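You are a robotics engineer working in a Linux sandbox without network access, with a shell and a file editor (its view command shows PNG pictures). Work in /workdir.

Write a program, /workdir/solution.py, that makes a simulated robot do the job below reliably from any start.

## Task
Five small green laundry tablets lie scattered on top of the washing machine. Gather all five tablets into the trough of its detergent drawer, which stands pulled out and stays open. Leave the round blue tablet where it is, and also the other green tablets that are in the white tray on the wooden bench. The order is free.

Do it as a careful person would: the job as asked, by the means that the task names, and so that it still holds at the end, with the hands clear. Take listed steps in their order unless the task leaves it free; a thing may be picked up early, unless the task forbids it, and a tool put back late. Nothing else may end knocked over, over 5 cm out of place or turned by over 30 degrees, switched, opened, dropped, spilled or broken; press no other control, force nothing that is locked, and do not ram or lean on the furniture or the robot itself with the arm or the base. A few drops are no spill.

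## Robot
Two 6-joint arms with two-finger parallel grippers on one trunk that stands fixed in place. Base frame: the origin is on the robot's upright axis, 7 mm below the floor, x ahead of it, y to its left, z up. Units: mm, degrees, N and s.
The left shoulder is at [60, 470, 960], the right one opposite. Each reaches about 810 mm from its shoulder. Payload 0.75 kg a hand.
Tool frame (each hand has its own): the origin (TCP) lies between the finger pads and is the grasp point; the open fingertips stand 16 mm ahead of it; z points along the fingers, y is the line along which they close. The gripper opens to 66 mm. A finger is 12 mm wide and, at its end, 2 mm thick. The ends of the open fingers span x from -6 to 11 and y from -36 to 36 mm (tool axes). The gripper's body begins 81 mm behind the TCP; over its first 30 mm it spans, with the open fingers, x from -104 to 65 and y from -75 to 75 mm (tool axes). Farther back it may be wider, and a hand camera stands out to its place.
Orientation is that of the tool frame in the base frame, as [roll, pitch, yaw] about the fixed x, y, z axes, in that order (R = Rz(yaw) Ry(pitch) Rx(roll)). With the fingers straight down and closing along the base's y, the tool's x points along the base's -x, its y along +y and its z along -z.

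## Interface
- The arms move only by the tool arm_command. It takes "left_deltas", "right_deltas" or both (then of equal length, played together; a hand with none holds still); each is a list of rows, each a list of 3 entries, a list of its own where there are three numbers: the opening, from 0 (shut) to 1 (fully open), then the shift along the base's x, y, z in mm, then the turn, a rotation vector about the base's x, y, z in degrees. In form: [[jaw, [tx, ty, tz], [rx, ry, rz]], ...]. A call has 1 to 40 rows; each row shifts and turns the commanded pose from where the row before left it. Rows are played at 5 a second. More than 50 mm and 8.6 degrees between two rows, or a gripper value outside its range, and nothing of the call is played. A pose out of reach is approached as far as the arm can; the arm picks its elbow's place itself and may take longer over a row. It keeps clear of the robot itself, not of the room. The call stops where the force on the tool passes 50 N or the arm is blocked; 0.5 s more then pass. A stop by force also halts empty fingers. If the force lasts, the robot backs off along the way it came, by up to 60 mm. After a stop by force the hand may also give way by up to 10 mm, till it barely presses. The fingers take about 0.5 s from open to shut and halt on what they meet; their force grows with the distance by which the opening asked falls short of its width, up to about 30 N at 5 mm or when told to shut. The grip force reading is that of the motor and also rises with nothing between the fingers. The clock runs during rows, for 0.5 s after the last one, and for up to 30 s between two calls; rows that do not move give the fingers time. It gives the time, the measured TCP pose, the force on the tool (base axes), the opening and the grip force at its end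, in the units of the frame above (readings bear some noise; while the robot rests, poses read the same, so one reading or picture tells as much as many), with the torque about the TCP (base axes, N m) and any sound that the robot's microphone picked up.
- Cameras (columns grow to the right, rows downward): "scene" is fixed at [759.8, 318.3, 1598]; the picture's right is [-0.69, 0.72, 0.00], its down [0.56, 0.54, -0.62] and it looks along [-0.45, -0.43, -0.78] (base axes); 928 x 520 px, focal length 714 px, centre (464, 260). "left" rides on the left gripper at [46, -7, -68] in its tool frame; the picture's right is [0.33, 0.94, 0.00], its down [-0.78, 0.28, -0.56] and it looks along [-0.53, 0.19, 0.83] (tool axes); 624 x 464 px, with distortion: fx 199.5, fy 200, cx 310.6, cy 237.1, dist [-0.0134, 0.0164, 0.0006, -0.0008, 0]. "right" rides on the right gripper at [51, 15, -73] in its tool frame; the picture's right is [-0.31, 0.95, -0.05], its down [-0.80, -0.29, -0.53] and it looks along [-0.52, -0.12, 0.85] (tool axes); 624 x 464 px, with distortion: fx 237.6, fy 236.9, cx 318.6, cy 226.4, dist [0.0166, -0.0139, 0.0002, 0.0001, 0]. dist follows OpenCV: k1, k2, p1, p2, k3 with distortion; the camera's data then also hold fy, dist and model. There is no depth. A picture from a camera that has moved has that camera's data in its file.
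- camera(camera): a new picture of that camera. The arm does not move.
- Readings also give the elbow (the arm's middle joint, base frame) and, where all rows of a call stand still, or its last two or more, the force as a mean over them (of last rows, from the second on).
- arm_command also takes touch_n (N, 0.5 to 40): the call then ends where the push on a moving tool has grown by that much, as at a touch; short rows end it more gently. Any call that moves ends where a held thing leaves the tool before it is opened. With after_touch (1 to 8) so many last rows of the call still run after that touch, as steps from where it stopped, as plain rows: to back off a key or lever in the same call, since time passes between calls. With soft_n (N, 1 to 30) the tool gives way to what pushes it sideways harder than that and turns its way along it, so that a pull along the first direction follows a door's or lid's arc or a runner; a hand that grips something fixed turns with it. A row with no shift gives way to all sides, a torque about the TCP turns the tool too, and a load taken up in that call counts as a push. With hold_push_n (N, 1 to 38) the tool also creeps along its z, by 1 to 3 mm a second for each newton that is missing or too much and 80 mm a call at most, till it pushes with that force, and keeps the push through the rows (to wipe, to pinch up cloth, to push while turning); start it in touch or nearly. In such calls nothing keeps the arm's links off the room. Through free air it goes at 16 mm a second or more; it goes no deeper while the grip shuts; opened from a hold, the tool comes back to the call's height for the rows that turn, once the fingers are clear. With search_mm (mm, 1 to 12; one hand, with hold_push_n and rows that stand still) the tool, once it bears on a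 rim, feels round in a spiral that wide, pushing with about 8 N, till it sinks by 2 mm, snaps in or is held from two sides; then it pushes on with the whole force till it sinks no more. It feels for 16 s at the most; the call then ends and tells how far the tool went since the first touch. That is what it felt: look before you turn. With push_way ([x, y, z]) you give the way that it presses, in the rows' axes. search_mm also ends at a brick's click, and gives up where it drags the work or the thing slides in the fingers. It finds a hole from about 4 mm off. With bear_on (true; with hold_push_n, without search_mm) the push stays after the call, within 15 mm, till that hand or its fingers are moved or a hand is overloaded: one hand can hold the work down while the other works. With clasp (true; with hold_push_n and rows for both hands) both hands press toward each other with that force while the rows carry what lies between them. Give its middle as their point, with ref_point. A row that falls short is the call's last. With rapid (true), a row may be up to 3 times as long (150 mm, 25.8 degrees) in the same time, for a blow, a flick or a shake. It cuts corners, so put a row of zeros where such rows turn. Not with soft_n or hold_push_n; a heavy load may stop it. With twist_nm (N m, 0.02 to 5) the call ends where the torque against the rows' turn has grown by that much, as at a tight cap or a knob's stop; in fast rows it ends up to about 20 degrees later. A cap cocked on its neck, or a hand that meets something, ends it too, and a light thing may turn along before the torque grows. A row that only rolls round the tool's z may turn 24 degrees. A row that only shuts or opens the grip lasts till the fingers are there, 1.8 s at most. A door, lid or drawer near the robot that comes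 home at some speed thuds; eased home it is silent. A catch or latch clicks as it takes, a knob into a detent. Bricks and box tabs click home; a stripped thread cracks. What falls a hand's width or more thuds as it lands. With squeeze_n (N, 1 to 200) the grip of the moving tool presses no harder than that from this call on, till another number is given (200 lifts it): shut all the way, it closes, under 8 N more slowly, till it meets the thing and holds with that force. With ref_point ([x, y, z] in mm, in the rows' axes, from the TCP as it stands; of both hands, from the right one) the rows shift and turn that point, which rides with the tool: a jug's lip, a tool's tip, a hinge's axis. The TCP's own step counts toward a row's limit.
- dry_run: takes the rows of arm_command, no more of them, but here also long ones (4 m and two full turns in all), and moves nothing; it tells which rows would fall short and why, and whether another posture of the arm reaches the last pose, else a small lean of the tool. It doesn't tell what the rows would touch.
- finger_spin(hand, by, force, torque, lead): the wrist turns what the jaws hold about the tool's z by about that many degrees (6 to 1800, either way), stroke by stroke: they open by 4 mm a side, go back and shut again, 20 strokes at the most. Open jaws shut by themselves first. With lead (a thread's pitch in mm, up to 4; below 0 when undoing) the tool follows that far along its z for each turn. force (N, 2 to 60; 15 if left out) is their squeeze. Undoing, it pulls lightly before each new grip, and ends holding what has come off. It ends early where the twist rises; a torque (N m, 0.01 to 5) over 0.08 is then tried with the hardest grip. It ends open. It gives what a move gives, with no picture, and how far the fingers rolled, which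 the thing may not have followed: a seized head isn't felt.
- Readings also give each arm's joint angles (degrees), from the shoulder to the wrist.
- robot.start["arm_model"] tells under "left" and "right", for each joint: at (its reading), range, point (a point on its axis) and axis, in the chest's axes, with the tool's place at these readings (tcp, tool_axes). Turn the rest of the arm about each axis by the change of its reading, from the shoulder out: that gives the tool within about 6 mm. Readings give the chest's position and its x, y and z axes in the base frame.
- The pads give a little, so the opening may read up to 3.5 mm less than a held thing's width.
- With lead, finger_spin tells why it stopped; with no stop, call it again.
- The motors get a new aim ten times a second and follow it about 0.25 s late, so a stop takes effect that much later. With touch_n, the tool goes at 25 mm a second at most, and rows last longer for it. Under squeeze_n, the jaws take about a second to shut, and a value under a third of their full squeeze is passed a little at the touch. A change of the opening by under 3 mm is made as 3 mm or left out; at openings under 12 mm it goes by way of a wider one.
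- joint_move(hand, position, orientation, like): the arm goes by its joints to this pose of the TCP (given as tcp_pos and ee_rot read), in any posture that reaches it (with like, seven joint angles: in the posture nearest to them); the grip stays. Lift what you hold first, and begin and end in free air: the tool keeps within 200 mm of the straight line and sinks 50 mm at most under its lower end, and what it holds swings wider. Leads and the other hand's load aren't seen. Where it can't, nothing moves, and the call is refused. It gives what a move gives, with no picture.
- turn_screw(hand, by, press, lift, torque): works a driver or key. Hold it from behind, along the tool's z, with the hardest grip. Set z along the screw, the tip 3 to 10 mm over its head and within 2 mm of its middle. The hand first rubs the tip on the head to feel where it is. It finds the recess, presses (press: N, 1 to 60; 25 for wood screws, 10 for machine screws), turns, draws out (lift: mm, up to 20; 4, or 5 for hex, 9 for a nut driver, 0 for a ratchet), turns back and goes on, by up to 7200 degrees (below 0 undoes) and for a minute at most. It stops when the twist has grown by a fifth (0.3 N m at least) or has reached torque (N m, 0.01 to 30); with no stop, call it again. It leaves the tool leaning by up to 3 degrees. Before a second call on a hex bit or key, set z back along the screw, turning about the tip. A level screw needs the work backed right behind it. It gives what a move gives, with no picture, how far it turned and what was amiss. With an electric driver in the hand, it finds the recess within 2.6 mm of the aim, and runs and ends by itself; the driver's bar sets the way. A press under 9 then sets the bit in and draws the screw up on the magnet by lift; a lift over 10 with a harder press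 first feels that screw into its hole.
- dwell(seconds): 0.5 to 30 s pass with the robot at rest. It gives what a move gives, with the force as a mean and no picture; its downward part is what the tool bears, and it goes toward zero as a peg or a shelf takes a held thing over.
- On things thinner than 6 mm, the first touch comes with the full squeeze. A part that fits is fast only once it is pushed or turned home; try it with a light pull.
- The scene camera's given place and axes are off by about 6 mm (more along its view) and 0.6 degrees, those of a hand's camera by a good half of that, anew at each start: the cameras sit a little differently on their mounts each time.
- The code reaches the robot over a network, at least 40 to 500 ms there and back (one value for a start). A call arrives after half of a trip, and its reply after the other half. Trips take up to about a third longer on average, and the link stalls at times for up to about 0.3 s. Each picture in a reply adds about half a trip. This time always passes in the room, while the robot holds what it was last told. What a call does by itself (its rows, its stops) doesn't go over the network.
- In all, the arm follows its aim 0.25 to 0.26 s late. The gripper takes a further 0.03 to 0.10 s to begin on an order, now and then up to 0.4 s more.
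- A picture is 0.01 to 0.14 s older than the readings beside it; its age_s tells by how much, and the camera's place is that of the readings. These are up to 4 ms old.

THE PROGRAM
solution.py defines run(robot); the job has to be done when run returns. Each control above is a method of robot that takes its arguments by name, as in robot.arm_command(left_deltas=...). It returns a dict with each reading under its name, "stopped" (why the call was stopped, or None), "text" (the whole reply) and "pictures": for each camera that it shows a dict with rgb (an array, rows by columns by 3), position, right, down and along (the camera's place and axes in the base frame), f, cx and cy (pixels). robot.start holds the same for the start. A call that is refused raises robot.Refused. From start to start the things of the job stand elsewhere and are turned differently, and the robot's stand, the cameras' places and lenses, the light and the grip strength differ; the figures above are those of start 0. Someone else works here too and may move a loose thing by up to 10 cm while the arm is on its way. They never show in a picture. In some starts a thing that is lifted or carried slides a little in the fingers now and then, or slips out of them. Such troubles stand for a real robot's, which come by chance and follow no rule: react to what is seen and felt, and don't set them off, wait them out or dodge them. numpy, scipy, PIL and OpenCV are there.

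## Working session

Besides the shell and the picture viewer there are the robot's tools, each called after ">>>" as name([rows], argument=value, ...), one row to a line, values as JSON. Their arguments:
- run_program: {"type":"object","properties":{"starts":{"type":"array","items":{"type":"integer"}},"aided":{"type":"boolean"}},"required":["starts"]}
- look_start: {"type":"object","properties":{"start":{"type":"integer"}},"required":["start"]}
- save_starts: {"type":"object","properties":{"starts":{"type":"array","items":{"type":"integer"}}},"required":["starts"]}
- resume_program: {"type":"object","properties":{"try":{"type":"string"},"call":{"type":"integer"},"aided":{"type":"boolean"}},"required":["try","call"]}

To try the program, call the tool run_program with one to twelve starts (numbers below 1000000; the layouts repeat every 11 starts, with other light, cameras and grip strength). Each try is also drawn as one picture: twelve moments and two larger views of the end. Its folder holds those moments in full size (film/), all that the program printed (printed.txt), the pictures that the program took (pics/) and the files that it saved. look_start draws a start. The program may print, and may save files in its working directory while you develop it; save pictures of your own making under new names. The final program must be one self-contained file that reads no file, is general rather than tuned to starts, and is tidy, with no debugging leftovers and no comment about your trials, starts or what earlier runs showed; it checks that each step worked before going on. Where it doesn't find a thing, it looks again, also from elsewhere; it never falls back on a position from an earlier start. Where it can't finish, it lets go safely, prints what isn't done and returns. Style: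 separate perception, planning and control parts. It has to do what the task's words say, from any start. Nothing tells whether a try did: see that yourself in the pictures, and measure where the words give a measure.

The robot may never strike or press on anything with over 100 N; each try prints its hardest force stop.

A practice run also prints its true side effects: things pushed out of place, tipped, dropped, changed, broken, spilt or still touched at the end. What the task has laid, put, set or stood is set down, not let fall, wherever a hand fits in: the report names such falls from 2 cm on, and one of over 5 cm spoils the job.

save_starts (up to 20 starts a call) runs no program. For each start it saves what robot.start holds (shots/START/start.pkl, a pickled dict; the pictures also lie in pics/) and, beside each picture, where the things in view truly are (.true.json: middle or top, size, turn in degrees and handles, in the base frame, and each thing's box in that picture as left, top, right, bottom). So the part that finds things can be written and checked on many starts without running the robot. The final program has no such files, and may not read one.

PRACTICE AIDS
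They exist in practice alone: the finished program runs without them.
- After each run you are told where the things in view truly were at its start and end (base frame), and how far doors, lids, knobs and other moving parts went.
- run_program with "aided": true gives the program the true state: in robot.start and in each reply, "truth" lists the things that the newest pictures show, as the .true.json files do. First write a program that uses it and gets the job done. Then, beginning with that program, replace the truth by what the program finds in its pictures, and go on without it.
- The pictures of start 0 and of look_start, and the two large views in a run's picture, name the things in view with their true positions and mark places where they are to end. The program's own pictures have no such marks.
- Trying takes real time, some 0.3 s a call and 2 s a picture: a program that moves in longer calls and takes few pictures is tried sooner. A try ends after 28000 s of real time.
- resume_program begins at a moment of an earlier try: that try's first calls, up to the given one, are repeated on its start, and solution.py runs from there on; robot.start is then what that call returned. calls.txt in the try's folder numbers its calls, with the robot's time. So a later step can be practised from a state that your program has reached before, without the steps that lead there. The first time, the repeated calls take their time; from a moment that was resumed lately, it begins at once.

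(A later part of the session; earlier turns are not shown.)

>>> run_program(starts=[7700,21451,98012,143377,275004,318961,484006,502762,671008,803174,990010,56784])

```text
start 7700: the program ran to its end; ended at 397 s after 136 calls; force stops 0; side effects: none; picture: runs/022_start7700/film.png
truly, at the start (base frame, mm): laundry tablet middle [485.0, 171.0, 877.0], turned 57.0 degrees; inside of the detergent drawer top [319.0, 103.0, 770.0], turned -83.0 degrees; laundry tablet middle [553.0, 75.0, 877.0], turned 39.0 degrees; laundry tablet middle [541.0, -18.0, 877.0], turned 46.0 degrees; laundry tablet middle [507.0, -163.0, 877.0], turned 132.0 degrees; laundry tablet middle [646.0, -107.0, 877.0], turned -40.0 degrees; detergent drawer middle [315.0, 103.0, 799.0], slid to 178.1 (shut 0.0, open 200.0); washing machine programme dial middle [399.0, -72.0, 810.0], turned to 0.0 degrees (shut 0.0, open 250.0); cistern tablet middle [614.0, 44.0, 878.0], turned -83.0 degrees
truly, at the end (base frame, mm): laundry tablet middle [325.0, 62.0, 778.0], turned 97.0 degrees; inside of the detergent drawer top [319.0, 103.0, 770.0], turned -83.0 degrees; laundry tablet middle [279.0, 84.0, 778.0], turned -83.0 degrees; laundry tablet middle [317.0, 125.0, 778.0], turned 6.0 degrees; laundry tablet middle [363.0, 129.0, 778.0], turned 7.0 degrees; laundry tablet middle [360.0, 84.0, 778.0], turned 7.0 degrees; sponge middle [387.0, -504.0, 923.0]; laundry tablet middle [508.0, -485.0, 919.0], turned -83.0 degrees; laundry tablet middle [514.0, -529.0, 919.0], turned -74.0 degrees; pod tray middle [538.0, -527.0, 924.0], turned -83.0 degrees; laundry tablet middle [558.0, -479.0, 919.0], turned -56.0 degrees; laundry tablet middle [519.0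, -574.0, 919.0], turned -65.0 degrees; laundry tablet middle [563.0, -524.0, 919.0], turned -47.0 degrees; nail brush middle [456.0, -681.0, 924.0], turned -39.0 degrees; washing machine start button middle [439.0, -343.0, 797.0], slid to -0.0 (shut 0.0, open 3.0); laundry tablet middle [568.0, -569.0, 919.0], turned -38.0 degrees
truly, parts that move: detergent drawer slides from 0 (shut) to 200 (open) mm: 178.1 at the start, 178 to 178.1 on the way, 178 at the end; washing machine programme dial turns from 0 (shut) to 250 (open) degrees: 0 at the start, 0 to 0 on the way, 0 at the end; washing machine start button slides from 0 (shut) to 3 (open) mm: -0 at the start, -0 to -0 on the way, -0 at the end; washing machine drum turns from 0 (shut) to 360 (open) degrees: 0 at the start, 0 to 0 on the way, 0 at the end; washing machine door turns from 0 (shut) to 130 (open) degrees: 0 at the start, 0 to 0 on the way, 0 at the end
Done: all five tablets lie in the detergent drawer.

start 21451: the program ran to its end; ended at 475 s after 157 calls; force stops 0; side effects: none; picture: runs/022_start21451/film.png
truly, at the start (base frame, mm): laundry tablet middle [485.0, 150.0, 877.0], turned -45.0 degrees; inside of the detergent drawer top [328.0, 94.0, 770.0], turned -95.0 degrees; laundry tablet middle [529.0, 51.0, 877.0], turned -58.0 degrees; laundry tablet middle [493.0, -59.0, 877.0], turned 171.0 degrees; laundry tablet middle [506.0, -197.0, 877.0], turned -82.0 degrees; laundry tablet middle [614.0, -133.0, 877.0], turned 54.0 degrees; washing machine programme dial middle [388.0, -94.0, 809.0], turned to 0.0 degrees (shut 0.0, open 250.0); washing machine start button middle [371.0, -368.0, 796.0], slid to -0.0 (shut 0.0, open 3.0); detergent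 drawer middle [324.0, 95.0, 798.0], slid to 195.7 (shut 0.0, open 200.0); laundry tablet middle [409.0, -521.0, 919.0], turned -95.0 degrees; sponge middle [280.0, -549.0, 923.0]; laundry tablet middle [459.0, -526.0, 919.0], turned -68.0 degrees; cistern tablet middle [632.0, 82.0, 877.0], turned -95.0 degrees; laundry tablet middle [405.0, -566.0, 919.0], turned -86.0 degrees; pod tray middle [430.0, -568.0, 924.0], turned -95.0 degrees
truly, at the end (base frame, mm): laundry tablet middle [324.0, 49.0, 778.0], turned -95.0 degrees; inside of the detergent drawer top [328.0, 94.0, 770.0], turned -95.0 degrees; laundry tablet middle [281.0, 75.0, 778.0], turned 175.0 degrees; laundry tablet middle [371.0, 68.0, 778.0], turned 174.0 degrees; laundry tablet middle [347.0, 115.0, 778.0], turned -96.0 degrees; laundry tablet middle [301.0, 118.0, 778.0], turned -5.0 degrees; sponge middle [280.0, -549.0, 923.0]; laundry tablet middle [409.0, -521.0, 919.0], turned -95.0 degrees; laundry tablet middle [405.0, -566.0, 919.0], turned -86.0 degrees; laundry tablet middle [459.0, -526.0, 919.0], turned -68.0 degrees; pod tray middle [430.0, -568.0, 924.0], turned -95.0 degrees; laundry tablet middle [455.0, -571.0, 919.0], turned -59.0 degrees; laundry tablet middle [401.0, -611.0, 919.0], turned -77.0 degrees; laundry tablet middle [451.0, -616.0, 919.0], turned -50.0 degrees; washing machine start button middle [371.0, -368.0, 796.0], slid to -0.0 (shut 0.0, open 3.0); nail brush middle [302.0, -715.0, 923.0], turned -22.0 degrees
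truly, parts that move: washing machine programme dial turns from 0 (shut) to 250 (open) degrees: 0 at the start, 0 to 0 on the way, 0 at the end; washing machine start button slides from 0 (shut) to 3 (open) mm: -0 at the start, -0 to -0 on the way, -0 at the end; detergent drawer slides from 0 (shut) to 200 (open) mm: 195.7 at the start, 195.7 to 195.7 on the way, 195.7 at the end; washing machine door turns from 0 (shut) to 130 (open) degrees: 0 at the start, 0 to 0 on the way, 0 at the end
Done: all five tablets lie in the detergent drawer.

start 98012: the program ran to its end; ended at 544 s after 175 calls; force stops 0; side effects: none; picture: runs/022_start98012/film.png
truly, at the start (base frame, mm): laundry tablet middle [481.0, 143.0, 871.0], turned -71.0 degrees; inside of the detergent drawer top [346.0, 118.0, 764.0], turned -89.0 degrees; laundry tablet middle [571.0, -74.0, 871.0], turned 10.0 degrees; laundry tablet middle [642.0, -73.0, 871.0], turned -54.0 degrees; laundry tablet middle [523.0, -20.0, 871.0], turned 91.0 degrees; laundry tablet middle [633.0, -139.0, 871.0], turned 76.0 degrees; detergent drawer middle [342.0, 119.0, 792.0], slid to 133.9 (shut 0.0, open 200.0); washing machine programme dial middle [363.0, -64.0, 803.0], turned to 0.0 degrees (shut 0.0, open 250.0); washing machine start button middle [374.0, -338.0, 790.0], slid to -0.0 (shut 0.0, open 3.0); cistern tablet middle [631.0, 87.0, 871.0], turned -89.0 degrees; laundry tablet middle [428.0, -486.0, 913.0], turned -89.0 degrees; laundry tablet middle [429.0, -531.0, 913.0], turned -80.0 degrees; pod tray middle [454.0, -531.0, 918.0], turned -89.0 degrees; cistern tablet middle [603.0, -439.0, 909.0], turned -89.0 degrees; sponge middle [313.0, -566.0, 916.0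]
truly, at the end (base frame, mm): laundry tablet middle [313.0, 94.0, 772.0], turned -179.0 degrees; inside of the detergent drawer top [346.0, 118.0, 764.0], turned -89.0 degrees; laundry tablet middle [312.0, 140.0, 772.0], turned 1.0 degrees; laundry tablet middle [358.0, 116.0, 772.0], turned 7.0 degrees; laundry tablet middle [354.0, 81.0, 772.0], turned -175.0 degrees; laundry tablet middle [352.0, 161.0, 772.0], turned -178.0 degrees; sponge middle [313.0, -566.0, 916.0]; laundry tablet middle [428.0, -486.0, 913.0], turned -89.0 degrees; laundry tablet middle [429.0, -531.0, 913.0], turned -80.0 degrees; laundry tablet middle [478.0, -486.0, 913.0], turned -62.0 degrees; pod tray middle [454.0, -531.0, 918.0], turned -89.0 degrees; laundry tablet middle [429.0, -576.0, 913.0], turned -71.0 degrees; laundry tablet middle [479.0, -531.0, 913.0], turned -53.0 degrees; laundry tablet middle [479.0, -576.0, 913.0], turned -44.0 degrees; nail brush middle [331.0, -674.0, 917.0], turned -15.0 degrees; washing machine start button middle [374.0, -338.0, 790.0], slid to -0.0 (shut 0.0, open 3.0)
truly, parts that move: detergent drawer slides from 0 (shut) to 200 (open) mm: 133.9 at the start, 133.8 to 133.9 on the way, 133.8 at the end; washing machine programme dial turns from 0 (shut) to 250 (open) degrees: 0 at the start, 0 to 0 on the way, 0 at the end; washing machine start button slides from 0 (shut) to 3 (open) mm: -0 at the start, -0 to -0 on the way, -0 at the end; washing machine drum turns from 0 (shut) to 360 (open) degrees: 0 at the start, 0 to 0 on the way, 0 at the end; washing machine door turns from 0 (shut) to 130 (open) degrees: 0 at the start, 0 to 0 on the way, 0 at the end
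Done: all five tablets lie in the detergent drawer.

start 143377: the program ran to its end; ended at 359 s after 135 calls; force stops 0; side effects: none; picture: runs/022_start143377/film.png
truly, at the start (base frame, mm): laundry tablet middle [536.0, 92.0, 868.0], turned 81.0 degrees; inside of the detergent drawer top [349.0, 144.0, 761.0], turned -88.0 degrees; laundry tablet middle [539.0, 33.0, 868.0], turned 4.0 degrees; laundry tablet middle [563.0, -25.0, 868.0], turned 67.0 degrees; laundry tablet middle [588.0, -159.0, 868.0], turned -19.0 degrees; laundry tablet middle [523.0, 160.0, 868.0], turned -165.0 degrees; washing machine programme dial middle [432.0, -35.0, 800.0], turned to 0.0 degrees (shut 0.0, open 250.0); detergent drawer middle [345.0, 144.0, 789.0], slid to 194.0 (shut 0.0, open 200.0); washing machine start button middle [453.0, -308.0, 787.0], slid to -0.0 (shut 0.0, open 3.0); cistern tablet middle [588.0, 120.0, 868.0], turned -88.0 degrees; sponge middle [391.0, -497.0, 913.0]; laundry tablet middle [562.0, -453.0, 910.0], turned -61.0 degrees
truly, at the end (base frame, mm): laundry tablet middle [304.0, 121.0, 769.0], turned -88.0 degrees; inside of the detergent drawer top [349.0, 144.0, 761.0], turned -88.0 degrees; laundry tablet middle [394.0, 123.0, 769.0], turned 5.0 degrees; laundry tablet middle [392.0, 180.0, 769.0], turned 95.0 degrees; laundry tablet middle [356.0, 167.0, 769.0], turned 92.0 degrees; laundry tablet middle [352.0, 101.0, 769.0], turned 92.0 degrees; sponge middle [391.0, -497.0, 913.0]; laundry tablet middle [512.0, -455.0, 910.0], turned -88.0 degrees; laundry tablet middle [514.0, -500.0, 910.0], turned -79.0 degrees; laundry tablet middle [516.0, -545.0, 910.0], turned -70.0 degrees; pod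 tray middle [539.0, -499.0, 915.0], turned -88.0 degrees; nail brush middle [403.0, -667.0, 914.0], turned -19.0 degrees; laundry tablet middle [562.0, -453.0, 910.0], turned -61.0 degrees; laundry tablet middle [564.0, -498.0, 910.0], turned -52.0 degrees; laundry tablet middle [566.0, -543.0, 910.0], turned -43.0 degrees; dryer water tank middle [483.0, -521.0, 802.0], turned -88.0 degrees
truly, parts that move: washing machine programme dial turns from 0 (shut) to 250 (open) degrees: 0 at the start, 0 to 0 on the way, 0 at the end; detergent drawer slides from 0 (shut) to 200 (open) mm: 194 at the start, 194 to 194 on the way, 194 at the end; washing machine start button slides from 0 (shut) to 3 (open) mm: -0 at the start, -0 to -0 on the way, -0 at the end; washing machine door turns from 0 (shut) to 130 (open) degrees: 0 at the start, 0 to 0 on the way, 0 at the end; soap dispenser battery cover turns from 0 (shut) to 115 (open) degrees: -0 at the start, -0 to -0 on the way, -0 at the end
Done: all five tablets lie in the detergent drawer.

start 275004: the program ran to its end; ended at 485 s after 175 calls; force stops 0; side effects: none; picture: runs/022_start275004/film.png
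truly, at the start (base frame, mm): laundry tablet middle [565.0, 64.0, 876.0], turned -158.0 degrees; inside of the detergent drawer top [341.0, 160.0, 769.0], turned -92.0 degrees; laundry tablet middle [610.0, -60.0, 876.0], turned 151.0 degrees; laundry tablet middle [608.0, -174.0, 876.0], turned -35.0 degrees; laundry tablet middle [608.0, -119.0, 876.0], turned 16.0 degrees; laundry tablet middle [497.0, -78.0, 876.0], turned -127.0 degrees; washing machine start button middle [398.0, -299.0, 795.0], slid to -0.0 (shut 0.0, open 3.0); laundry tablet middle [445.0, -450.0, 918.0], turned -92.0 degrees; laundry tablet middle [495.0, -452.0, 918.0], turned -65.0 degrees; washing machine programme dial middle [401.0, -25.0, 808.0], turned to 0.0 degrees (shut 0.0, open 250.0); laundry tablet middle [443.0, -495.0, 918.0], turned -83.0 degrees; pod tray middle [468.0, -496.0, 923.0], turned -92.0 degrees; sponge middle [338.0, -521.0, 921.0]; laundry tablet middle [493.0, -497.0, 918.0], turned -56.0 degrees; cistern tablet middle [621.0, -412.0, 914.0], turned -92.0 degrees; laundry tablet middle [441.0, -540.0, 918.0], turned -74.0 degrees
truly, at the end (base frame, mm): laundry tablet middle [343.0, 202.0, 777.0], turned -2.0 degrees; inside of the detergent drawer top [341.0, 160.0, 769.0], turned -92.0 degrees; laundry tablet middle [389.0, 181.0, 777.0], turned 177.0 degrees; laundry tablet middle [389.0, 136.0, 777.0], turned -3.0 degrees; laundry tablet middle [341.0, 153.0, 777.0], turned -2.0 degrees; laundry tablet middle [298.0, 183.0, 777.0], turned 88.0 degrees; sponge middle [338.0, -521.0, 921.0]; laundry tablet middle [445.0, -450.0, 918.0], turned -92.0 degrees; laundry tablet middle [443.0, -495.0, 918.0], turned -83.0 degrees; laundry tablet middle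 [441.0, -540.0, 918.0], turned -74.0 degrees; pod tray middle [468.0, -496.0, 923.0], turned -92.0 degrees; laundry tablet middle [495.0, -452.0, 918.0], turned -65.0 degrees; laundry tablet middle [493.0, -497.0, 918.0], turned -56.0 degrees; laundry tablet middle [491.0, -542.0, 918.0], turned -47.0 degrees; nail brush middle [314.0, -675.0, 922.0], turned -39.0 degrees; dryer water tank middle [410.0, -513.0, 810.0], turned -92.0 degrees
truly, parts that move: washing machine start button slides from 0 (shut) to 3 (open) mm: -0 at the start, -0 to -0 on the way, -0 at the end; washing machine programme dial turns from 0 (shut) to 250 (open) degrees: 0 at the start, 0 to 0 on the way, 0 at the end; detergent drawer slides from 0 (shut) to 200 (open) mm: 187 at the start, 187 to 187 on the way, 187 at the end; washing machine door turns from 0 (shut) to 130 (open) degrees: 0 at the start, 0 to 0 on the way, 0 at the end
Done: all five tablets lie in the detergent drawer.

start 318961: the program ran to its end; ended at 512 s after 184 calls; force stops 0; side effects: none; picture: runs/022_start318961/film.png
truly, at the start (base frame, mm): laundry tablet middle [568.0, 142.0, 877.0], turned 170.0 degrees; inside of the detergent drawer top [350.0, 128.0, 770.0], turned -90.0 degrees; laundry tablet middle [553.0, -52.0, 877.0], turned 32.0 degrees; laundry tablet middle [505.0, -120.0, 877.0], turned -149.0 degrees; laundry tablet middle [463.0, -210.0, 877.0], turned -169.0 degrees; laundry tablet middle [595.0, -182.0, 877.0], turned 103.0 degrees; washing machine programme dial middle [390.0, -54.0, 809.0], turned to 0.0 degrees (shut 0.0, open 250.0); washing machine start button middle [397.0, -329.0, 796.0], slid to -0.0 (shut 0.0, open 3.0); cistern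 tablet middle [616.0, -43.0, 877.0], turned -90.0 degrees; detergent drawer middle [346.0, 128.0, 798.0], slid to 159.3 (shut 0.0, open 200.0); pod tray middle [473.0, -523.0, 924.0], turned -90.0 degrees; sponge middle [350.0, -558.0, 922.0]
truly, at the end (base frame, mm): laundry tablet middle [313.0, 168.0, 778.0], turned 1.0 degrees; inside of the detergent drawer top [350.0, 128.0, 770.0], turned -90.0 degrees; laundry tablet middle [309.0, 105.0, 778.0], turned 0.0 degrees; laundry tablet middle [369.0, 81.0, 778.0], turned -91.0 degrees; laundry tablet middle [352.0, 134.0, 778.0], turned -92.0 degrees; laundry tablet middle [387.0, 142.0, 778.0], turned 180.0 degrees; sponge middle [350.0, -558.0, 922.0]; laundry tablet middle [449.0, -478.0, 919.0], turned -90.0 degrees; laundry tablet middle [448.0, -523.0, 919.0], turned -81.0 degrees; pod tray middle [473.0, -523.0, 924.0], turned -90.0 degrees; laundry tablet middle [499.0, -478.0, 919.0], turned -63.0 degrees; laundry tablet middle [448.0, -568.0, 919.0], turned -72.0 degrees; laundry tablet middle [498.0, -523.0, 919.0], turned -54.0 degrees; laundry tablet middle [498.0, -568.0, 919.0], turned -45.0 degrees; nail brush middle [350.0, -694.0, 923.0], turned 5.0 degrees; washing machine start button middle [397.0, -329.0, 796.0], slid to -0.0 (shut 0.0, open 3.0)
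truly, parts that move: washing machine programme dial turns from 0 (shut) to 250 (open) degrees: 0 at the start, 0 to 0 on the way, 0 at the end; washing machine start button slides from 0 (shut) to 3 (open) mm: -0 at the start, -0 to -0 on the way, -0 at the end; detergent drawer slides from 0 (shut) to 200 (open) mm: 159.3 at the start, 159.3 to 159.3 on the way, 159.3 at the end; washing machine door turns from 0 (shut) to 130 (open) degrees: 0 at the start, 0 to 0 on the way, 0 at the end
Done: all five tablets lie in the detergent drawer.

start 484006: the program ran to its end; ended at 276 s after 89 calls; force stops 0; side effects: none; picture: runs/022_start484006/film.png
truly, at the start (base frame, mm): laundry tablet middle [630.0, -420.0, 862.0], turned 90.0 degrees; inside of the detergent drawer top [371.0, -267.0, 755.0], turned -128.0 degrees; laundry tablet middle [484.0, -447.0, 862.0], turned -121.0 degrees; laundry tablet middle [404.0, -607.0, 862.0], turned 46.0 degrees; laundry tablet middle [351.0, -669.0, 862.0], turned -130.0 degrees; laundry tablet middle [484.0, -637.0, 862.0], turned 120.0 degrees; washing machine programme dial middle [317.0, -457.0, 795.0], turned to 0.0 degrees (shut 0.0, open 250.0); cistern tablet middle [550.0, -529.0, 863.0], turned -128.0 degrees; detergent drawer middle [367.0, -264.0, 784.0], slid to 195.1 (shut 0.0, open 200.0); washing machine start button middle [154.0, -678.0, 782.0], slid to -0.0 (shut 0.0, open 3.0)
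truly, at the end (base frame, mm): laundry tablet middle [419.0, -279.0, 763.0], turned 52.0 degrees; inside of the detergent drawer top [371.0, -267.0, 755.0], turned -128.0 degrees; laundry tablet middle [395.0, -235.0, 763.0], turned -128.0 degrees; laundry tablet middle [379.0, -331.0, 763.0], turned 44.0 degrees; laundry tablet middle [328.0, -265.0, 763.0], turned 141.0 degrees; laundry tablet middle [361.0, -291.0, 763.0], turned 142.0 degrees; washing machine programme dial middle [317.0, -457.0, 795.0], turned to 0.0 degrees (shut 0.0, open 250.0); cistern tablet middle [550.0, -529.0, 863.0], turned -128.0 degrees; detergent drawer middle [367.0, -264.0, 784.0], slid to 195.1 (shut 0.0, open 200.0); washing machine start button middle [154.0, -678.0, 782.0], slid to -0.0 (shut 0.0, open 3.0)
truly, parts that move: washing machine programme dial turns from 0 (shut) to 250 (open) degrees: 0 at the start, 0 to 0 on the way, 0 at the end; detergent drawer slides from 0 (shut) to 200 (open) mm: 195.1 at the start, 195.1 to 195.1 on the way, 195.1 at the end; washing machine start button slides from 0 (shut) to 3 (open) mm: -0 at the start, -0 to -0 on the way, -0 at the end; washing machine door turns from 0 (shut) to 130 (open) degrees: 0 at the start, 0 to 0 on the way, 0 at the end
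Done: all five tablets lie in the detergent drawer.

start 502762: the program ran to its end; ended at 364 s after 127 calls; force stops 0; side effects: none; picture: runs/022_start502762/film.png
truly, at the start (base frame, mm): laundry tablet middle [518.0, 39.0, 879.0], turned 125.0 degrees; inside of the detergent drawer top [319.0, -45.0, 772.0], turned -86.0 degrees; laundry tablet middle [554.0, -56.0, 879.0], turned -136.0 degrees; laundry tablet middle [566.0, -281.0, 879.0], turned -34.0 degrees; laundry tablet middle [594.0, -352.0, 879.0], turned -66.0 degrees; laundry tablet middle [641.0, -243.0, 879.0], turned 122.0 degrees; detergent drawer middle [315.0, -45.0, 800.0], slid to 160.5 (shut 0.0, open 200.0); washing machine programme dial middle [372.0, -224.0, 811.0], turned to 0.0 degrees (shut 0.0, open 250.0); washing machine start button middle [398.0, -497.0, 798.0], slid to -0.0 (shut 0.0, open 3.0); laundry tablet middle [460.0, -642.0, 921.0], turned -86.0 degrees; laundry tablet middle [510.0, -639.0, 921.0], turned -59.0 degrees; laundry tablet middle [463.0, -687.0, 921.0], turned -77.0 degrees; cistern tablet middle [632.0, -586.0, 917.0], turned -86.0 degrees; pod tray middle [488.0, -686.0, 926.0], turned -86.0 degrees; laundry tablet middle [513.0, -684.0, 921.0], turned -50.0 degrees; cistern tablet middle [593.0, -127.0, 879.0], turned -86.0 degrees
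truly, at the end (base frame, mm): laundry tablet middle [363.0, -5.0, 780.0], turned 3.0 degrees; inside of the detergent drawer top [319.0, -45.0, 772.0], turned -86.0 degrees; laundry tablet middle [277.0, -24.0, 780.0], turned 3.0 degrees; laundry tablet middle [290.0, -69.0, 780.0], turned -176.0 degrees; laundry tablet middle [353.0, -65.0, 780.0], turned 4.0 degrees; laundry tablet middle [323.0, -21.0, 780.0], turned 93.0 degrees; laundry tablet middle [460.0, -642.0, 921.0], turned -86.0 degrees; washing machine start button middle [398.0, -497.0, 798.0], slid to -0.0 (shut 0.0, open 3.0); laundry tablet middle [510.0, -639.0, 921.0], turned -59.0 degrees; sponge middle [340.0, -732.0, 925.0]; washing machine programme dial middle [372.0, -224.0, 811.0], turned to 0.0 degrees (shut 0.0, open 250.0); laundry tablet middle [463.0, -687.0, 921.0], turned -77.0 degrees; pod tray middle [488.0, -686.0, 926.0], turned -86.0 degrees; laundry tablet middle [513.0, -684.0, 921.0], turned -50.0 degrees; laundry tablet middle [466.0, -732.0, 921.0], turned -68.0 degrees; cistern tablet middle [632.0, -586.0, 917.0], turned -86.0 degrees
truly, parts that move: detergent drawer slides from 0 (shut) to 200 (open) mm: 160.5 at the start, 160.5 to 160.5 on the way, 160.5 at the end; washing machine programme dial turns from 0 (shut) to 250 (open) degrees: 0 at the start, 0 to 0 on the way, 0 at the end; washing machine start button slides from 0 (shut) to 3 (open) mm: -0 at the start, -0 to -0 on the way, -0 at the end; washing machine door turns from 0 (shut) to 130 (open) degrees: 0 at the start, 0 to 0 on the way, 0 at the end
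Done: all five tablets lie in the detergent drawer.

start 671008: the program ran to its end; ended at 461 s after 161 calls; force stops 0; side effects: none; picture: runs/022_start671008/film.png
truly, at the start (base frame, mm): laundry tablet middle [462.0, 104.0, 870.0], turned -36.0 degrees; inside of the detergent drawer top [340.0, 111.0, 763.0], turned -84.0 degrees; laundry tablet middle [563.0, 84.0, 870.0], turned -54.0 degrees; laundry tablet middle [597.0, -193.0, 870.0], turned -14.0 degrees; laundry tablet middle [636.0, -88.0, 870.0], turned 165.0 degrees; laundry tablet middle [655.0, -169.0, 870.0], turned -6.0 degrees; detergent drawer middle [335.0, 111.0, 791.0], slid to 171.5 (shut 0.0, open 200.0); washing machine programme dial middle [412.0, -64.0, 802.0], turned to 0.0 degrees (shut 0.0, open 250.0); washing machine start button middle [451.0, -335.0, 789.0], slid to -0.0 (shut 0.0, open 3.0); cistern tablet middle [627.0, 57.0, 870.0], turned -84.0 degrees; laundry tablet middle [520.0, -478.0, 912.0], turned -84.0 degrees; sponge middle [406.0, -552.0, 916.0]; laundry tablet middle [570.0, -472.0, 912.0], turned -57.0 degrees
truly, at the end (base frame, mm): laundry tablet middle [318.0, 61.0, 771.0], turned -79.0 degrees; inside of the detergent drawer top [340.0, 111.0, 763.0], turned -84.0 degrees; laundry tablet middle [297.0, 113.0, 771.0], turned -174.0 degrees; laundry tablet middle [337.0, 133.0, 771.0], turned -174.0 degrees; laundry tablet middle [371.0, 92.0, 771.0], turned -175.0 degrees; laundry tablet middle [380.0, 138.0, 771.0], turned -174.0 degrees; sponge middle [406.0, -552.0, 916.0]; laundry tablet middle [520.0, -478.0, 912.0], turned -84.0 degrees; laundry tablet middle [525.0, -523.0, 912.0], turned -75.0 degrees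; pod tray middle [550.0, -520.0, 917.0], turned -84.0 degrees; laundry tablet middle [530.0, -567.0, 912.0], turned -66.0 degrees; laundry tablet middle [570.0, -472.0, 912.0], turned -57.0 degrees; laundry tablet middle [575.0, -517.0, 912.0], turned -48.0 degrees; nail brush middle [484.0, -671.0, 916.0], turned -24.0 degrees; washing machine start button middle [451.0, -335.0, 789.0], slid to -0.0 (shut 0.0, open 3.0); laundry tablet middle [579.0, -562.0, 912.0], turned -39.0 degrees
truly, parts that move: detergent drawer slides from 0 (shut) to 200 (open) mm: 171.5 at the start, 171.3 to 171.5 on the way, 171.3 at the end; washing machine programme dial turns from 0 (shut) to 250 (open) degrees: 0 at the start, 0 to 0 on the way, 0 at the end; washing machine start button slides from 0 (shut) to 3 (open) mm: -0 at the start, -0 to -0 on the way, -0 at the end
Done: all five tablets lie in the detergent drawer.

start 803174: the program ran to its end; ended at 444 s after 160 calls; force stops 0; side effects: none; picture: runs/022_start803174/film.png
truly, at the start (base frame, mm): laundry tablet middle [587.0, 47.0, 874.0], turned 54.0 degrees; inside of the detergent drawer top [331.0, 53.0, 767.0], turned -91.0 degrees; laundry tablet middle [476.0, 29.0, 874.0], turned 56.0 degrees; laundry tablet middle [494.0, -204.0, 874.0], turned -24.0 degrees; laundry tablet middle [599.0, -253.0, 874.0], turned 5.0 degrees; laundry tablet middle [700.0, -123.0, 874.0], turned 86.0 degrees; washing machine programme dial middle [384.0, -130.0, 807.0], turned to 0.0 degrees (shut 0.0, open 250.0); washing machine start button middle [389.0, -404.0, 794.0], slid to -0.0 (shut 0.0, open 3.0); sponge middle [319.0, -541.0, 920.0]; cistern tablet middle [612.0, -49.0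, 875.0], turned -91.0 degrees; laundry tablet middle [440.0, -553.0, 916.0], turned -91.0 degrees; detergent drawer middle [327.0, 54.0, 796.0], slid to 173.4 (shut 0.0, open 200.0); laundry tablet middle [490.0, -554.0, 916.0], turned -64.0 degrees; laundry tablet middle [439.0, -598.0, 916.0], turned -82.0 degrees; cistern tablet middle [616.0, -511.0, 913.0], turned -91.0 degrees; pod tray middle [464.0, -599.0, 921.0], turned -91.0 degrees
truly, at the end (base frame, mm): laundry tablet middle [379.0, 13.0, 775.0], turned 28.0 degrees; inside of the detergent drawer top [331.0, 53.0, 767.0], turned -91.0 degrees; laundry tablet middle [288.0, 32.0, 775.0], turned -91.0 degrees; laundry tablet middle [333.0, 31.0, 775.0], turned 90.0 degrees; laundry tablet middle [318.0, 84.0, 775.0], turned 119.0 degrees; laundry tablet middle [377.0, 77.0, 775.0], turned 180.0 degrees; sponge middle [319.0, -541.0, 920.0]; laundry tablet middle [440.0, -553.0, 916.0], turned -91.0 degrees; laundry tablet middle [439.0, -598.0, 916.0], turned -82.0 degrees; laundry tablet middle [490.0, -554.0, 916.0], turned -64.0 degrees; pod tray middle [464.0, -599.0, 921.0], turned -91.0 degrees; laundry tablet middle [489.0, -599.0, 916.0], turned -55.0 degrees; laundry tablet middle [439.0, -643.0, 916.0], turned -73.0 degrees; washing machine start button middle [389.0, -404.0, 794.0], slid to -0.0 (shut 0.0, open 3.0); laundry tablet middle [489.0, -644.0, 916.0], turned -46.0 degrees; dryer water tank middle [407.0, -618.0, 809.0], turned -91.0 degrees
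truly, parts that move: washing machine programme dial turns from 0 (shut) to 250 (open) degrees: 0 at the start, 0 to 0 on the way, 0 at the end; washing machine start button slides from 0 (shut) to 3 (open) mm: -0 at the start, -0 to -0 on the way, -0 at the end; detergent drawer slides from 0 (shut) to 200 (open) mm: 173.4 at the start, 173.3 to 173.4 on the way, 173.3 at the end; washing machine drum turns from 0 (shut) to 360 (open) degrees: 0 at the start, 0 to 0 on the way, 0 at the end
Done: all five tablets lie in the detergent drawer.

start 990010: the program ran to its end; ended at 446 s after 156 calls; force stops 0; side effects: none; picture: runs/022_start990010/film.png
truly, at the start (base frame, mm): laundry tablet middle [512.0, 48.0, 871.0], turned -27.0 degrees; inside of the detergent drawer top [334.0, 199.0, 764.0], turned -85.0 degrees; laundry tablet middle [564.0, 207.0, 871.0], turned -18.0 degrees; laundry tablet middle [509.0, -97.0, 871.0], turned 78.0 degrees; laundry tablet middle [590.0, -82.0, 871.0], turned -39.0 degrees; laundry tablet middle [624.0, 43.0, 871.0], turned -147.0 degrees; detergent drawer middle [330.0, 199.0, 792.0], slid to 182.1 (shut 0.0, open 200.0); washing machine programme dial middle [414.0, 24.0, 804.0], turned to 0.0 degrees (shut 0.0, open 250.0); washing machine start button middle [449.0, -248.0, 790.0], slid to -0.0 (shut 0.0, open 3.0); cistern tablet middle [633.0, 117.0, 871.0], turned -85.0 degrees; laundry tablet middle [515.0, -392.0, 913.0], turned -85.0 degrees; sponge middle [391.0, -463.0, 917.0]; laundry tablet middle [519.0, -436.0, 913.0], turned -76.0 degrees; pod tray middle [544.0, -434.0, 918.0], turned -85.0 degrees; cistern tablet middle [685.0, -331.0, 909.0], turned -85.0 degrees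; dryer water tank middle [489.0, -459.0, 805.0], turned -85.0 degrees
truly, at the end (base frame, mm): laundry tablet middle [288.0, 170.0, 772.0], turned -175.0 degrees; inside of the detergent drawer top [334.0, 199.0, 764.0], turned -85.0 degrees; laundry tablet middle [335.0, 153.0, 772.0], turned -84.0 degrees; laundry tablet middle [327.0, 229.0, 772.0], turned 6.0 degrees; laundry tablet middle [373.0, 226.0, 772.0], turned 6.0 degrees; laundry tablet middle [367.0, 179.0, 772.0], turned 6.0 degrees; sponge middle [391.0, -463.0, 917.0]; laundry tablet middle [515.0, -392.0, 913.0], turned -85.0 degrees; laundry tablet middle [519.0, -436.0, 913.0], turned -76.0 degrees; nail brush middle [441.0, -613.0, 917.0], turned 39.0 degrees; laundry tablet middle [524.0, -481.0, 913.0], turned -67.0 degrees; pod tray middle [544.0, -434.0, 918.0], turned -85.0 degrees; laundry tablet middle [565.0, -387.0, 913.0], turned -58.0 degrees; laundry tablet middle [569.0, -432.0, 913.0], turned -49.0 degrees; laundry tablet middle [573.0, -477.0, 913.0], turned -40.0 degrees; dryer water tank middle [489.0, -459.0, 805.0], turned -85.0 degrees
truly, parts that move: detergent drawer slides from 0 (shut) to 200 (open) mm: 182.1 at the start, 182.1 to 182.1 on the way, 182.1 at the end; washing machine programme dial turns from 0 (shut) to 250 (open) degrees: 0 at the start, 0 to 0 on the way, 0 at the end; washing machine start button slides from 0 (shut) to 3 (open) mm: -0 at the start, -0 to -0 on the way, -0 at the end; washing machine door turns from 0 (shut) to 130 (open) degrees: 0 at the start, 0 to 0 on the way, 0 at the end
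Done: all five tablets lie in the detergent drawer.

start 56784: the program ran to its end; ended at 520 s after 188 calls; force stops 0; side effects: none; picture: runs/022_start56784/film.png
truly, at the start (base frame, mm): laundry tablet middle [481.0, 143.0, 871.0], turned -71.0 degrees; inside of the detergent drawer top [346.0, 118.0, 764.0], turned -89.0 degrees; laundry tablet middle [571.0, -74.0, 871.0], turned 10.0 degrees; laundry tablet middle [642.0, -73.0, 871.0], turned -54.0 degrees; laundry tablet middle [523.0, -20.0, 871.0], turned 91.0 degrees; laundry tablet middle [633.0, -139.0, 871.0], turned 76.0 degrees; detergent drawer middle [342.0, 119.0, 792.0], slid to 133.9 (shut 0.0, open 200.0); washing machine programme dial middle [363.0, -64.0, 803.0], turned to 0.0 degrees (shut 0.0, open 250.0); cistern tablet middle [631.0, 87.0, 871.0], turned -89.0 degrees; washing machine start button middle [374.0, -338.0, 790.0], slid to -0.0 (shut 0.0, open 3.0); laundry tablet middle [428.0, -486.0, 913.0], turned -89.0 degrees
truly, at the end (base frame, mm): laundry tablet middle [350.0, 82.0, 772.0], turned 1.0 degrees; inside of the detergent drawer top [346.0, 118.0, 764.0], turned -89.0 degrees; laundry tablet middle [297.0, 155.0, 772.0], turned 4.0 degrees; laundry tablet middle [363.0, 141.0, 772.0], turned 1.0 degrees; laundry tablet middle [297.0, 78.0, 772.0], turned -3.0 degrees; laundry tablet middle [321.0, 118.0, 772.0], turned 150.0 degrees; sponge middle [313.0, -566.0, 916.0]; laundry tablet middle [428.0, -486.0, 913.0], turned -89.0 degrees; laundry tablet middle [429.0, -531.0, 913.0], turned -80.0 degrees; laundry tablet middle [478.0, -486.0, 913.0], turned -62.0 degrees; pod tray middle [454.0, -531.0, 918.0], turned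 -89.0 degrees; laundry tablet middle [429.0, -576.0, 913.0], turned -71.0 degrees; laundry tablet middle [479.0, -531.0, 913.0], turned -53.0 degrees; laundry tablet middle [479.0, -576.0, 913.0], turned -44.0 degrees; nail brush middle [331.0, -674.0, 917.0], turned -15.0 degrees; washing machine start button middle [374.0, -338.0, 790.0], slid to -0.0 (shut 0.0, open 3.0)
truly, parts that move: detergent drawer slides from 0 (shut) to 200 (open) mm: 133.9 at the start, 133.9 to 133.9 on the way, 133.9 at the end; washing machine programme dial turns from 0 (shut) to 250 (open) degrees: 0 at the start, 0 to 0 on the way, 0 at the end; washing machine start button slides from 0 (shut) to 3 (open) mm: -0 at the start, -0 to -0 on the way, -0 at the end; washing machine drum turns from 0 (shut) to 360 (open) degrees: 0 at the start, 0 to 0 on the way, 0 at the end
A step didn't work: stopped in row 7 (right hand): the held thing left the tool; the commanded pose is now the measured one
Done: all five tablets lie in the detergent drawer.
```

```bash
cd /workdir && md5sum solution.py runs/022_start56784/solution.py && ls runs/022_start56784/film && python -c "
import cv2,glob,numpy as np
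ims=[]
for d in sorted(glob.glob('runs/022_*')):
    im=cv2.imread(sorted(glob.glob(d+'/pics/*scene.png'))[-1]);im=cv2.resize(im,(619,347),interpolation=cv2.INTER_AREA);cv2.putText(im,d[14:],(5,22),0,.7,(0,255,255),2);ims.append(im)
cv2.imwrite('/tmp/p.png',np.vstack([np.hstack(ims[i:i+3]) for i in range(0,12,3)]))"
```

```text
a46a25d8ab1fb809bbddfcf084572e02  solution.py
a46a25d8ab1fb809bbddfcf084572e02  runs/022_start56784/solution.py
00_0s.png
01_47s.png
02_78s.png
03_101s.png
04_134s.png
05_160s.png
06_205s.png
07_243s.png
08_308s.png
09_373s.png
10_453s.png
11_520s.png
```

View /tmp/p.png

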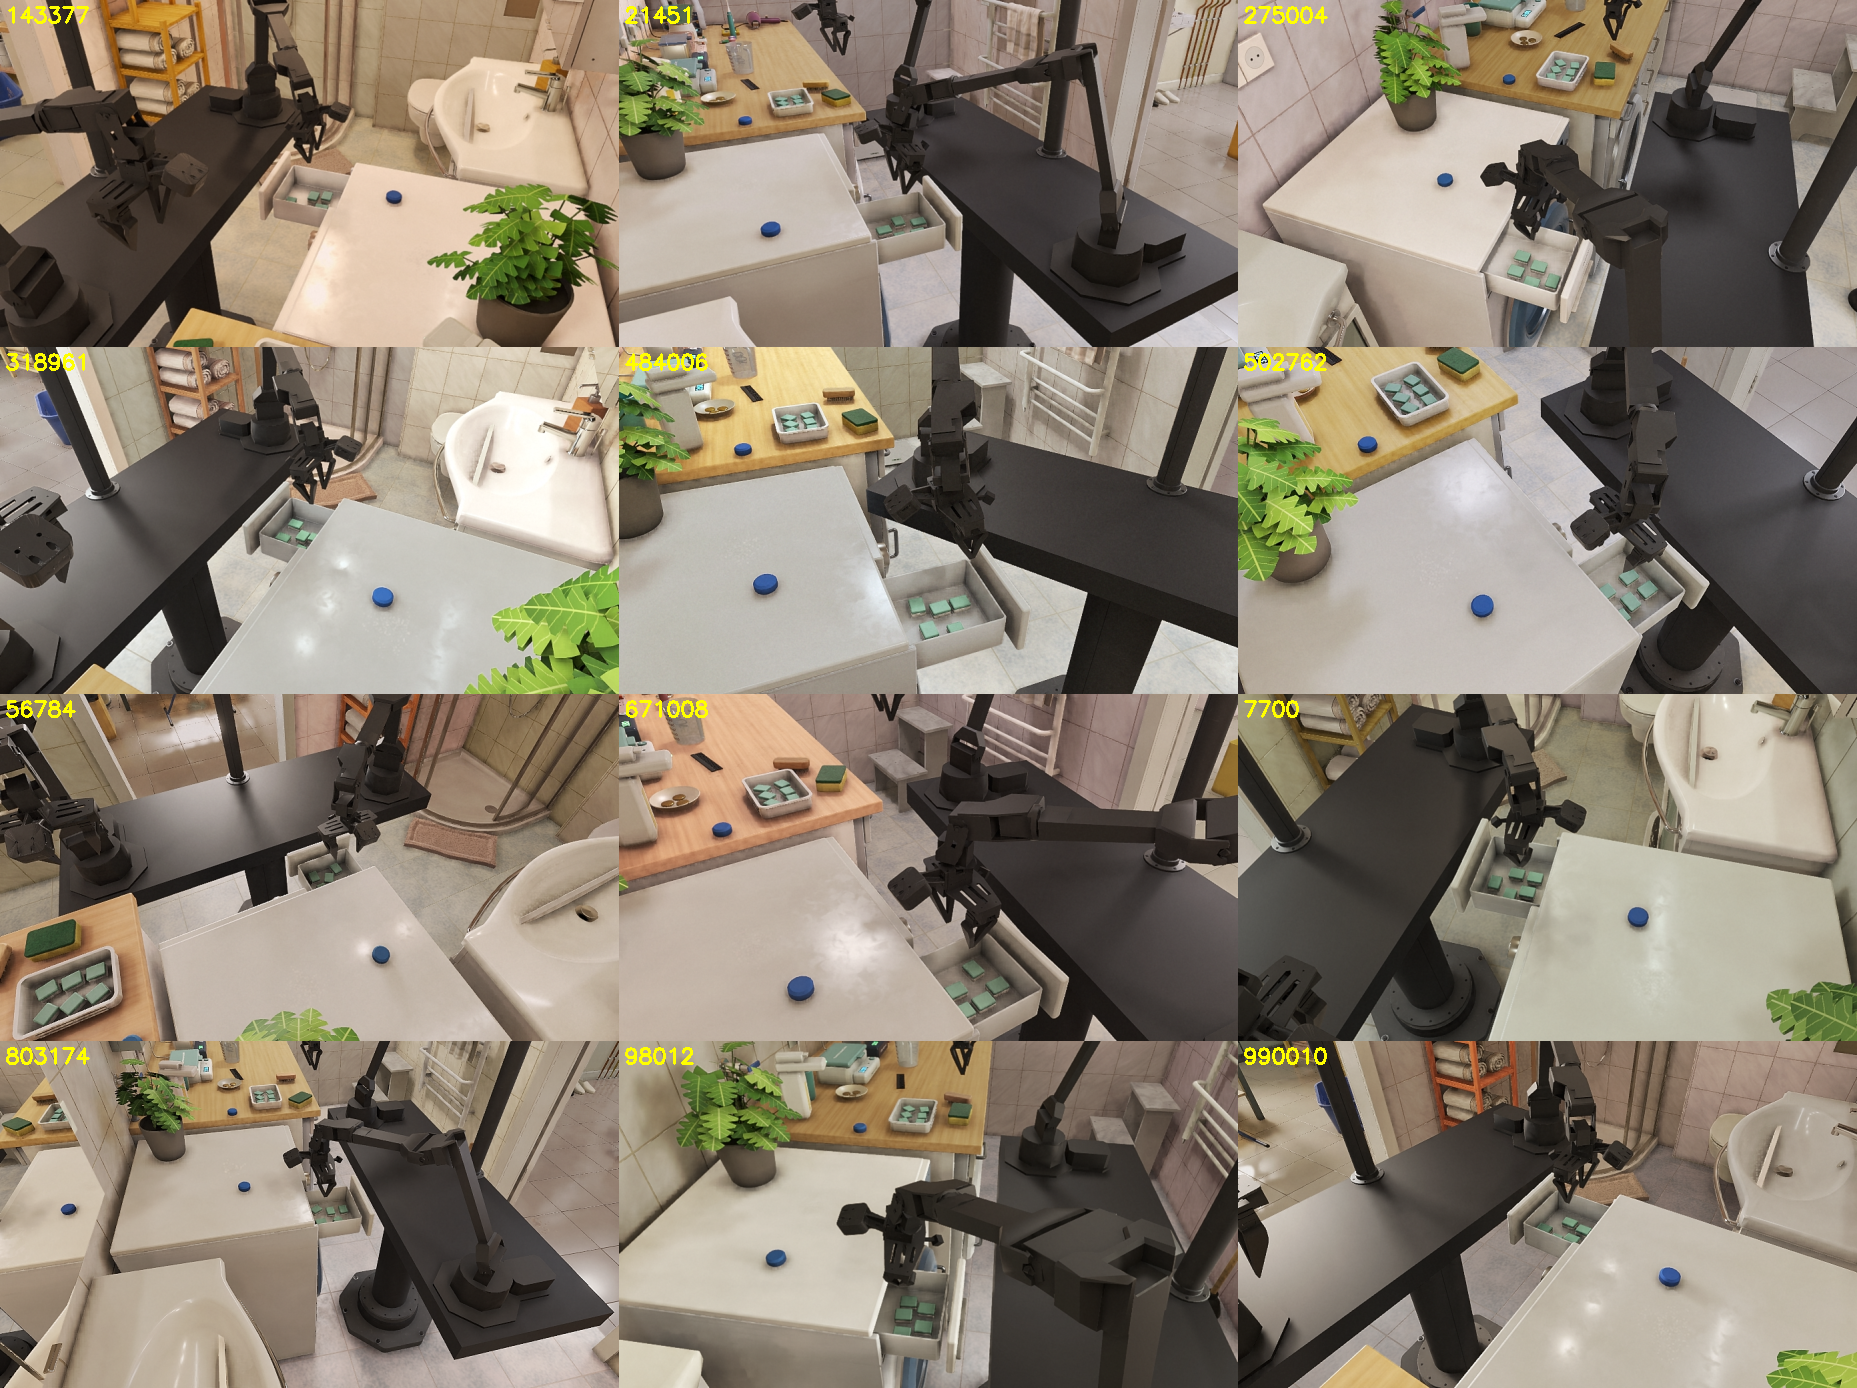

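View /workdir/runs/022_start56784/film.png

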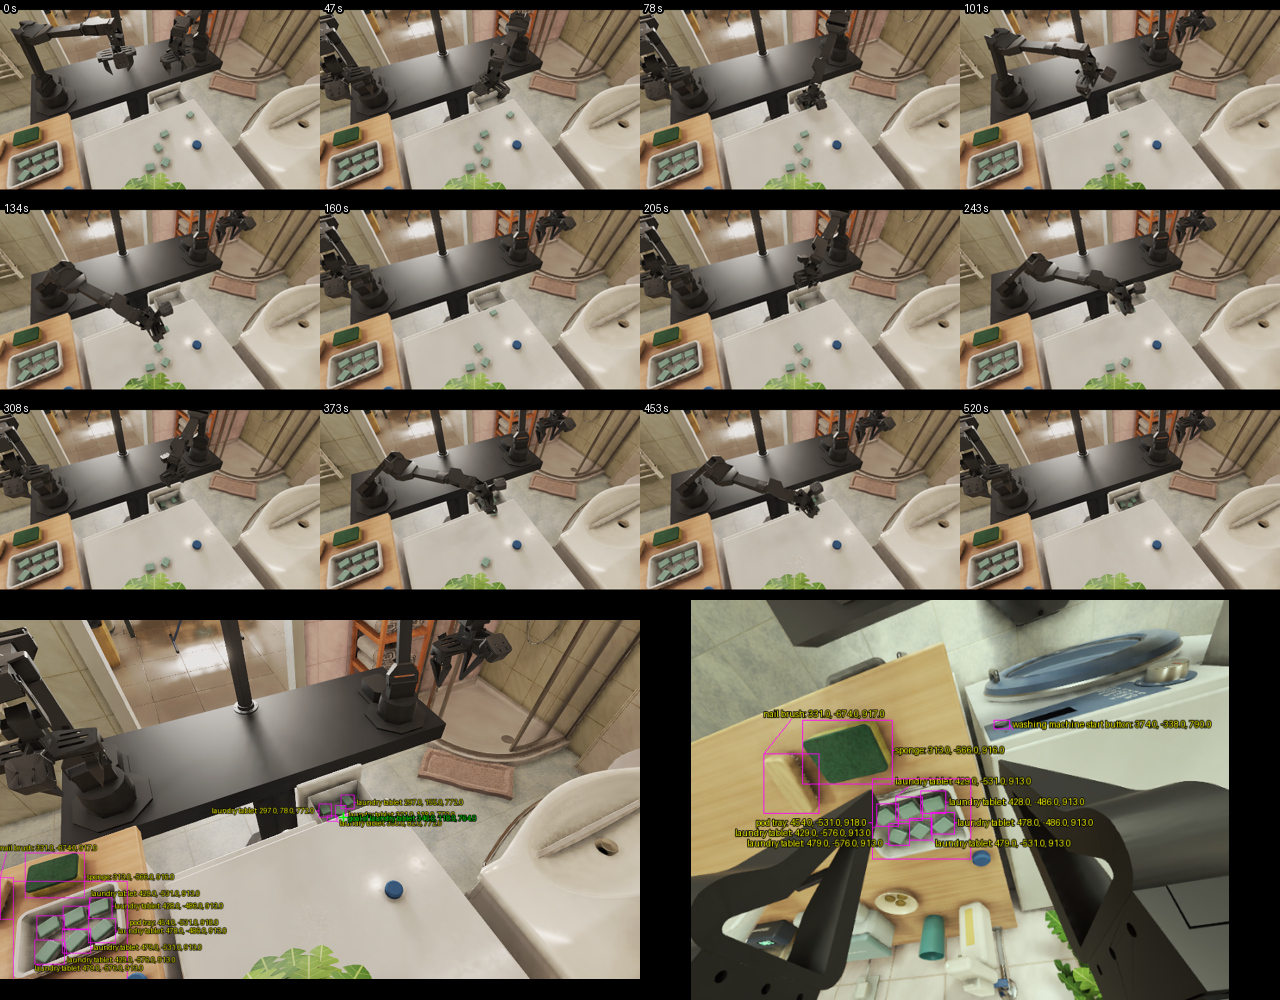

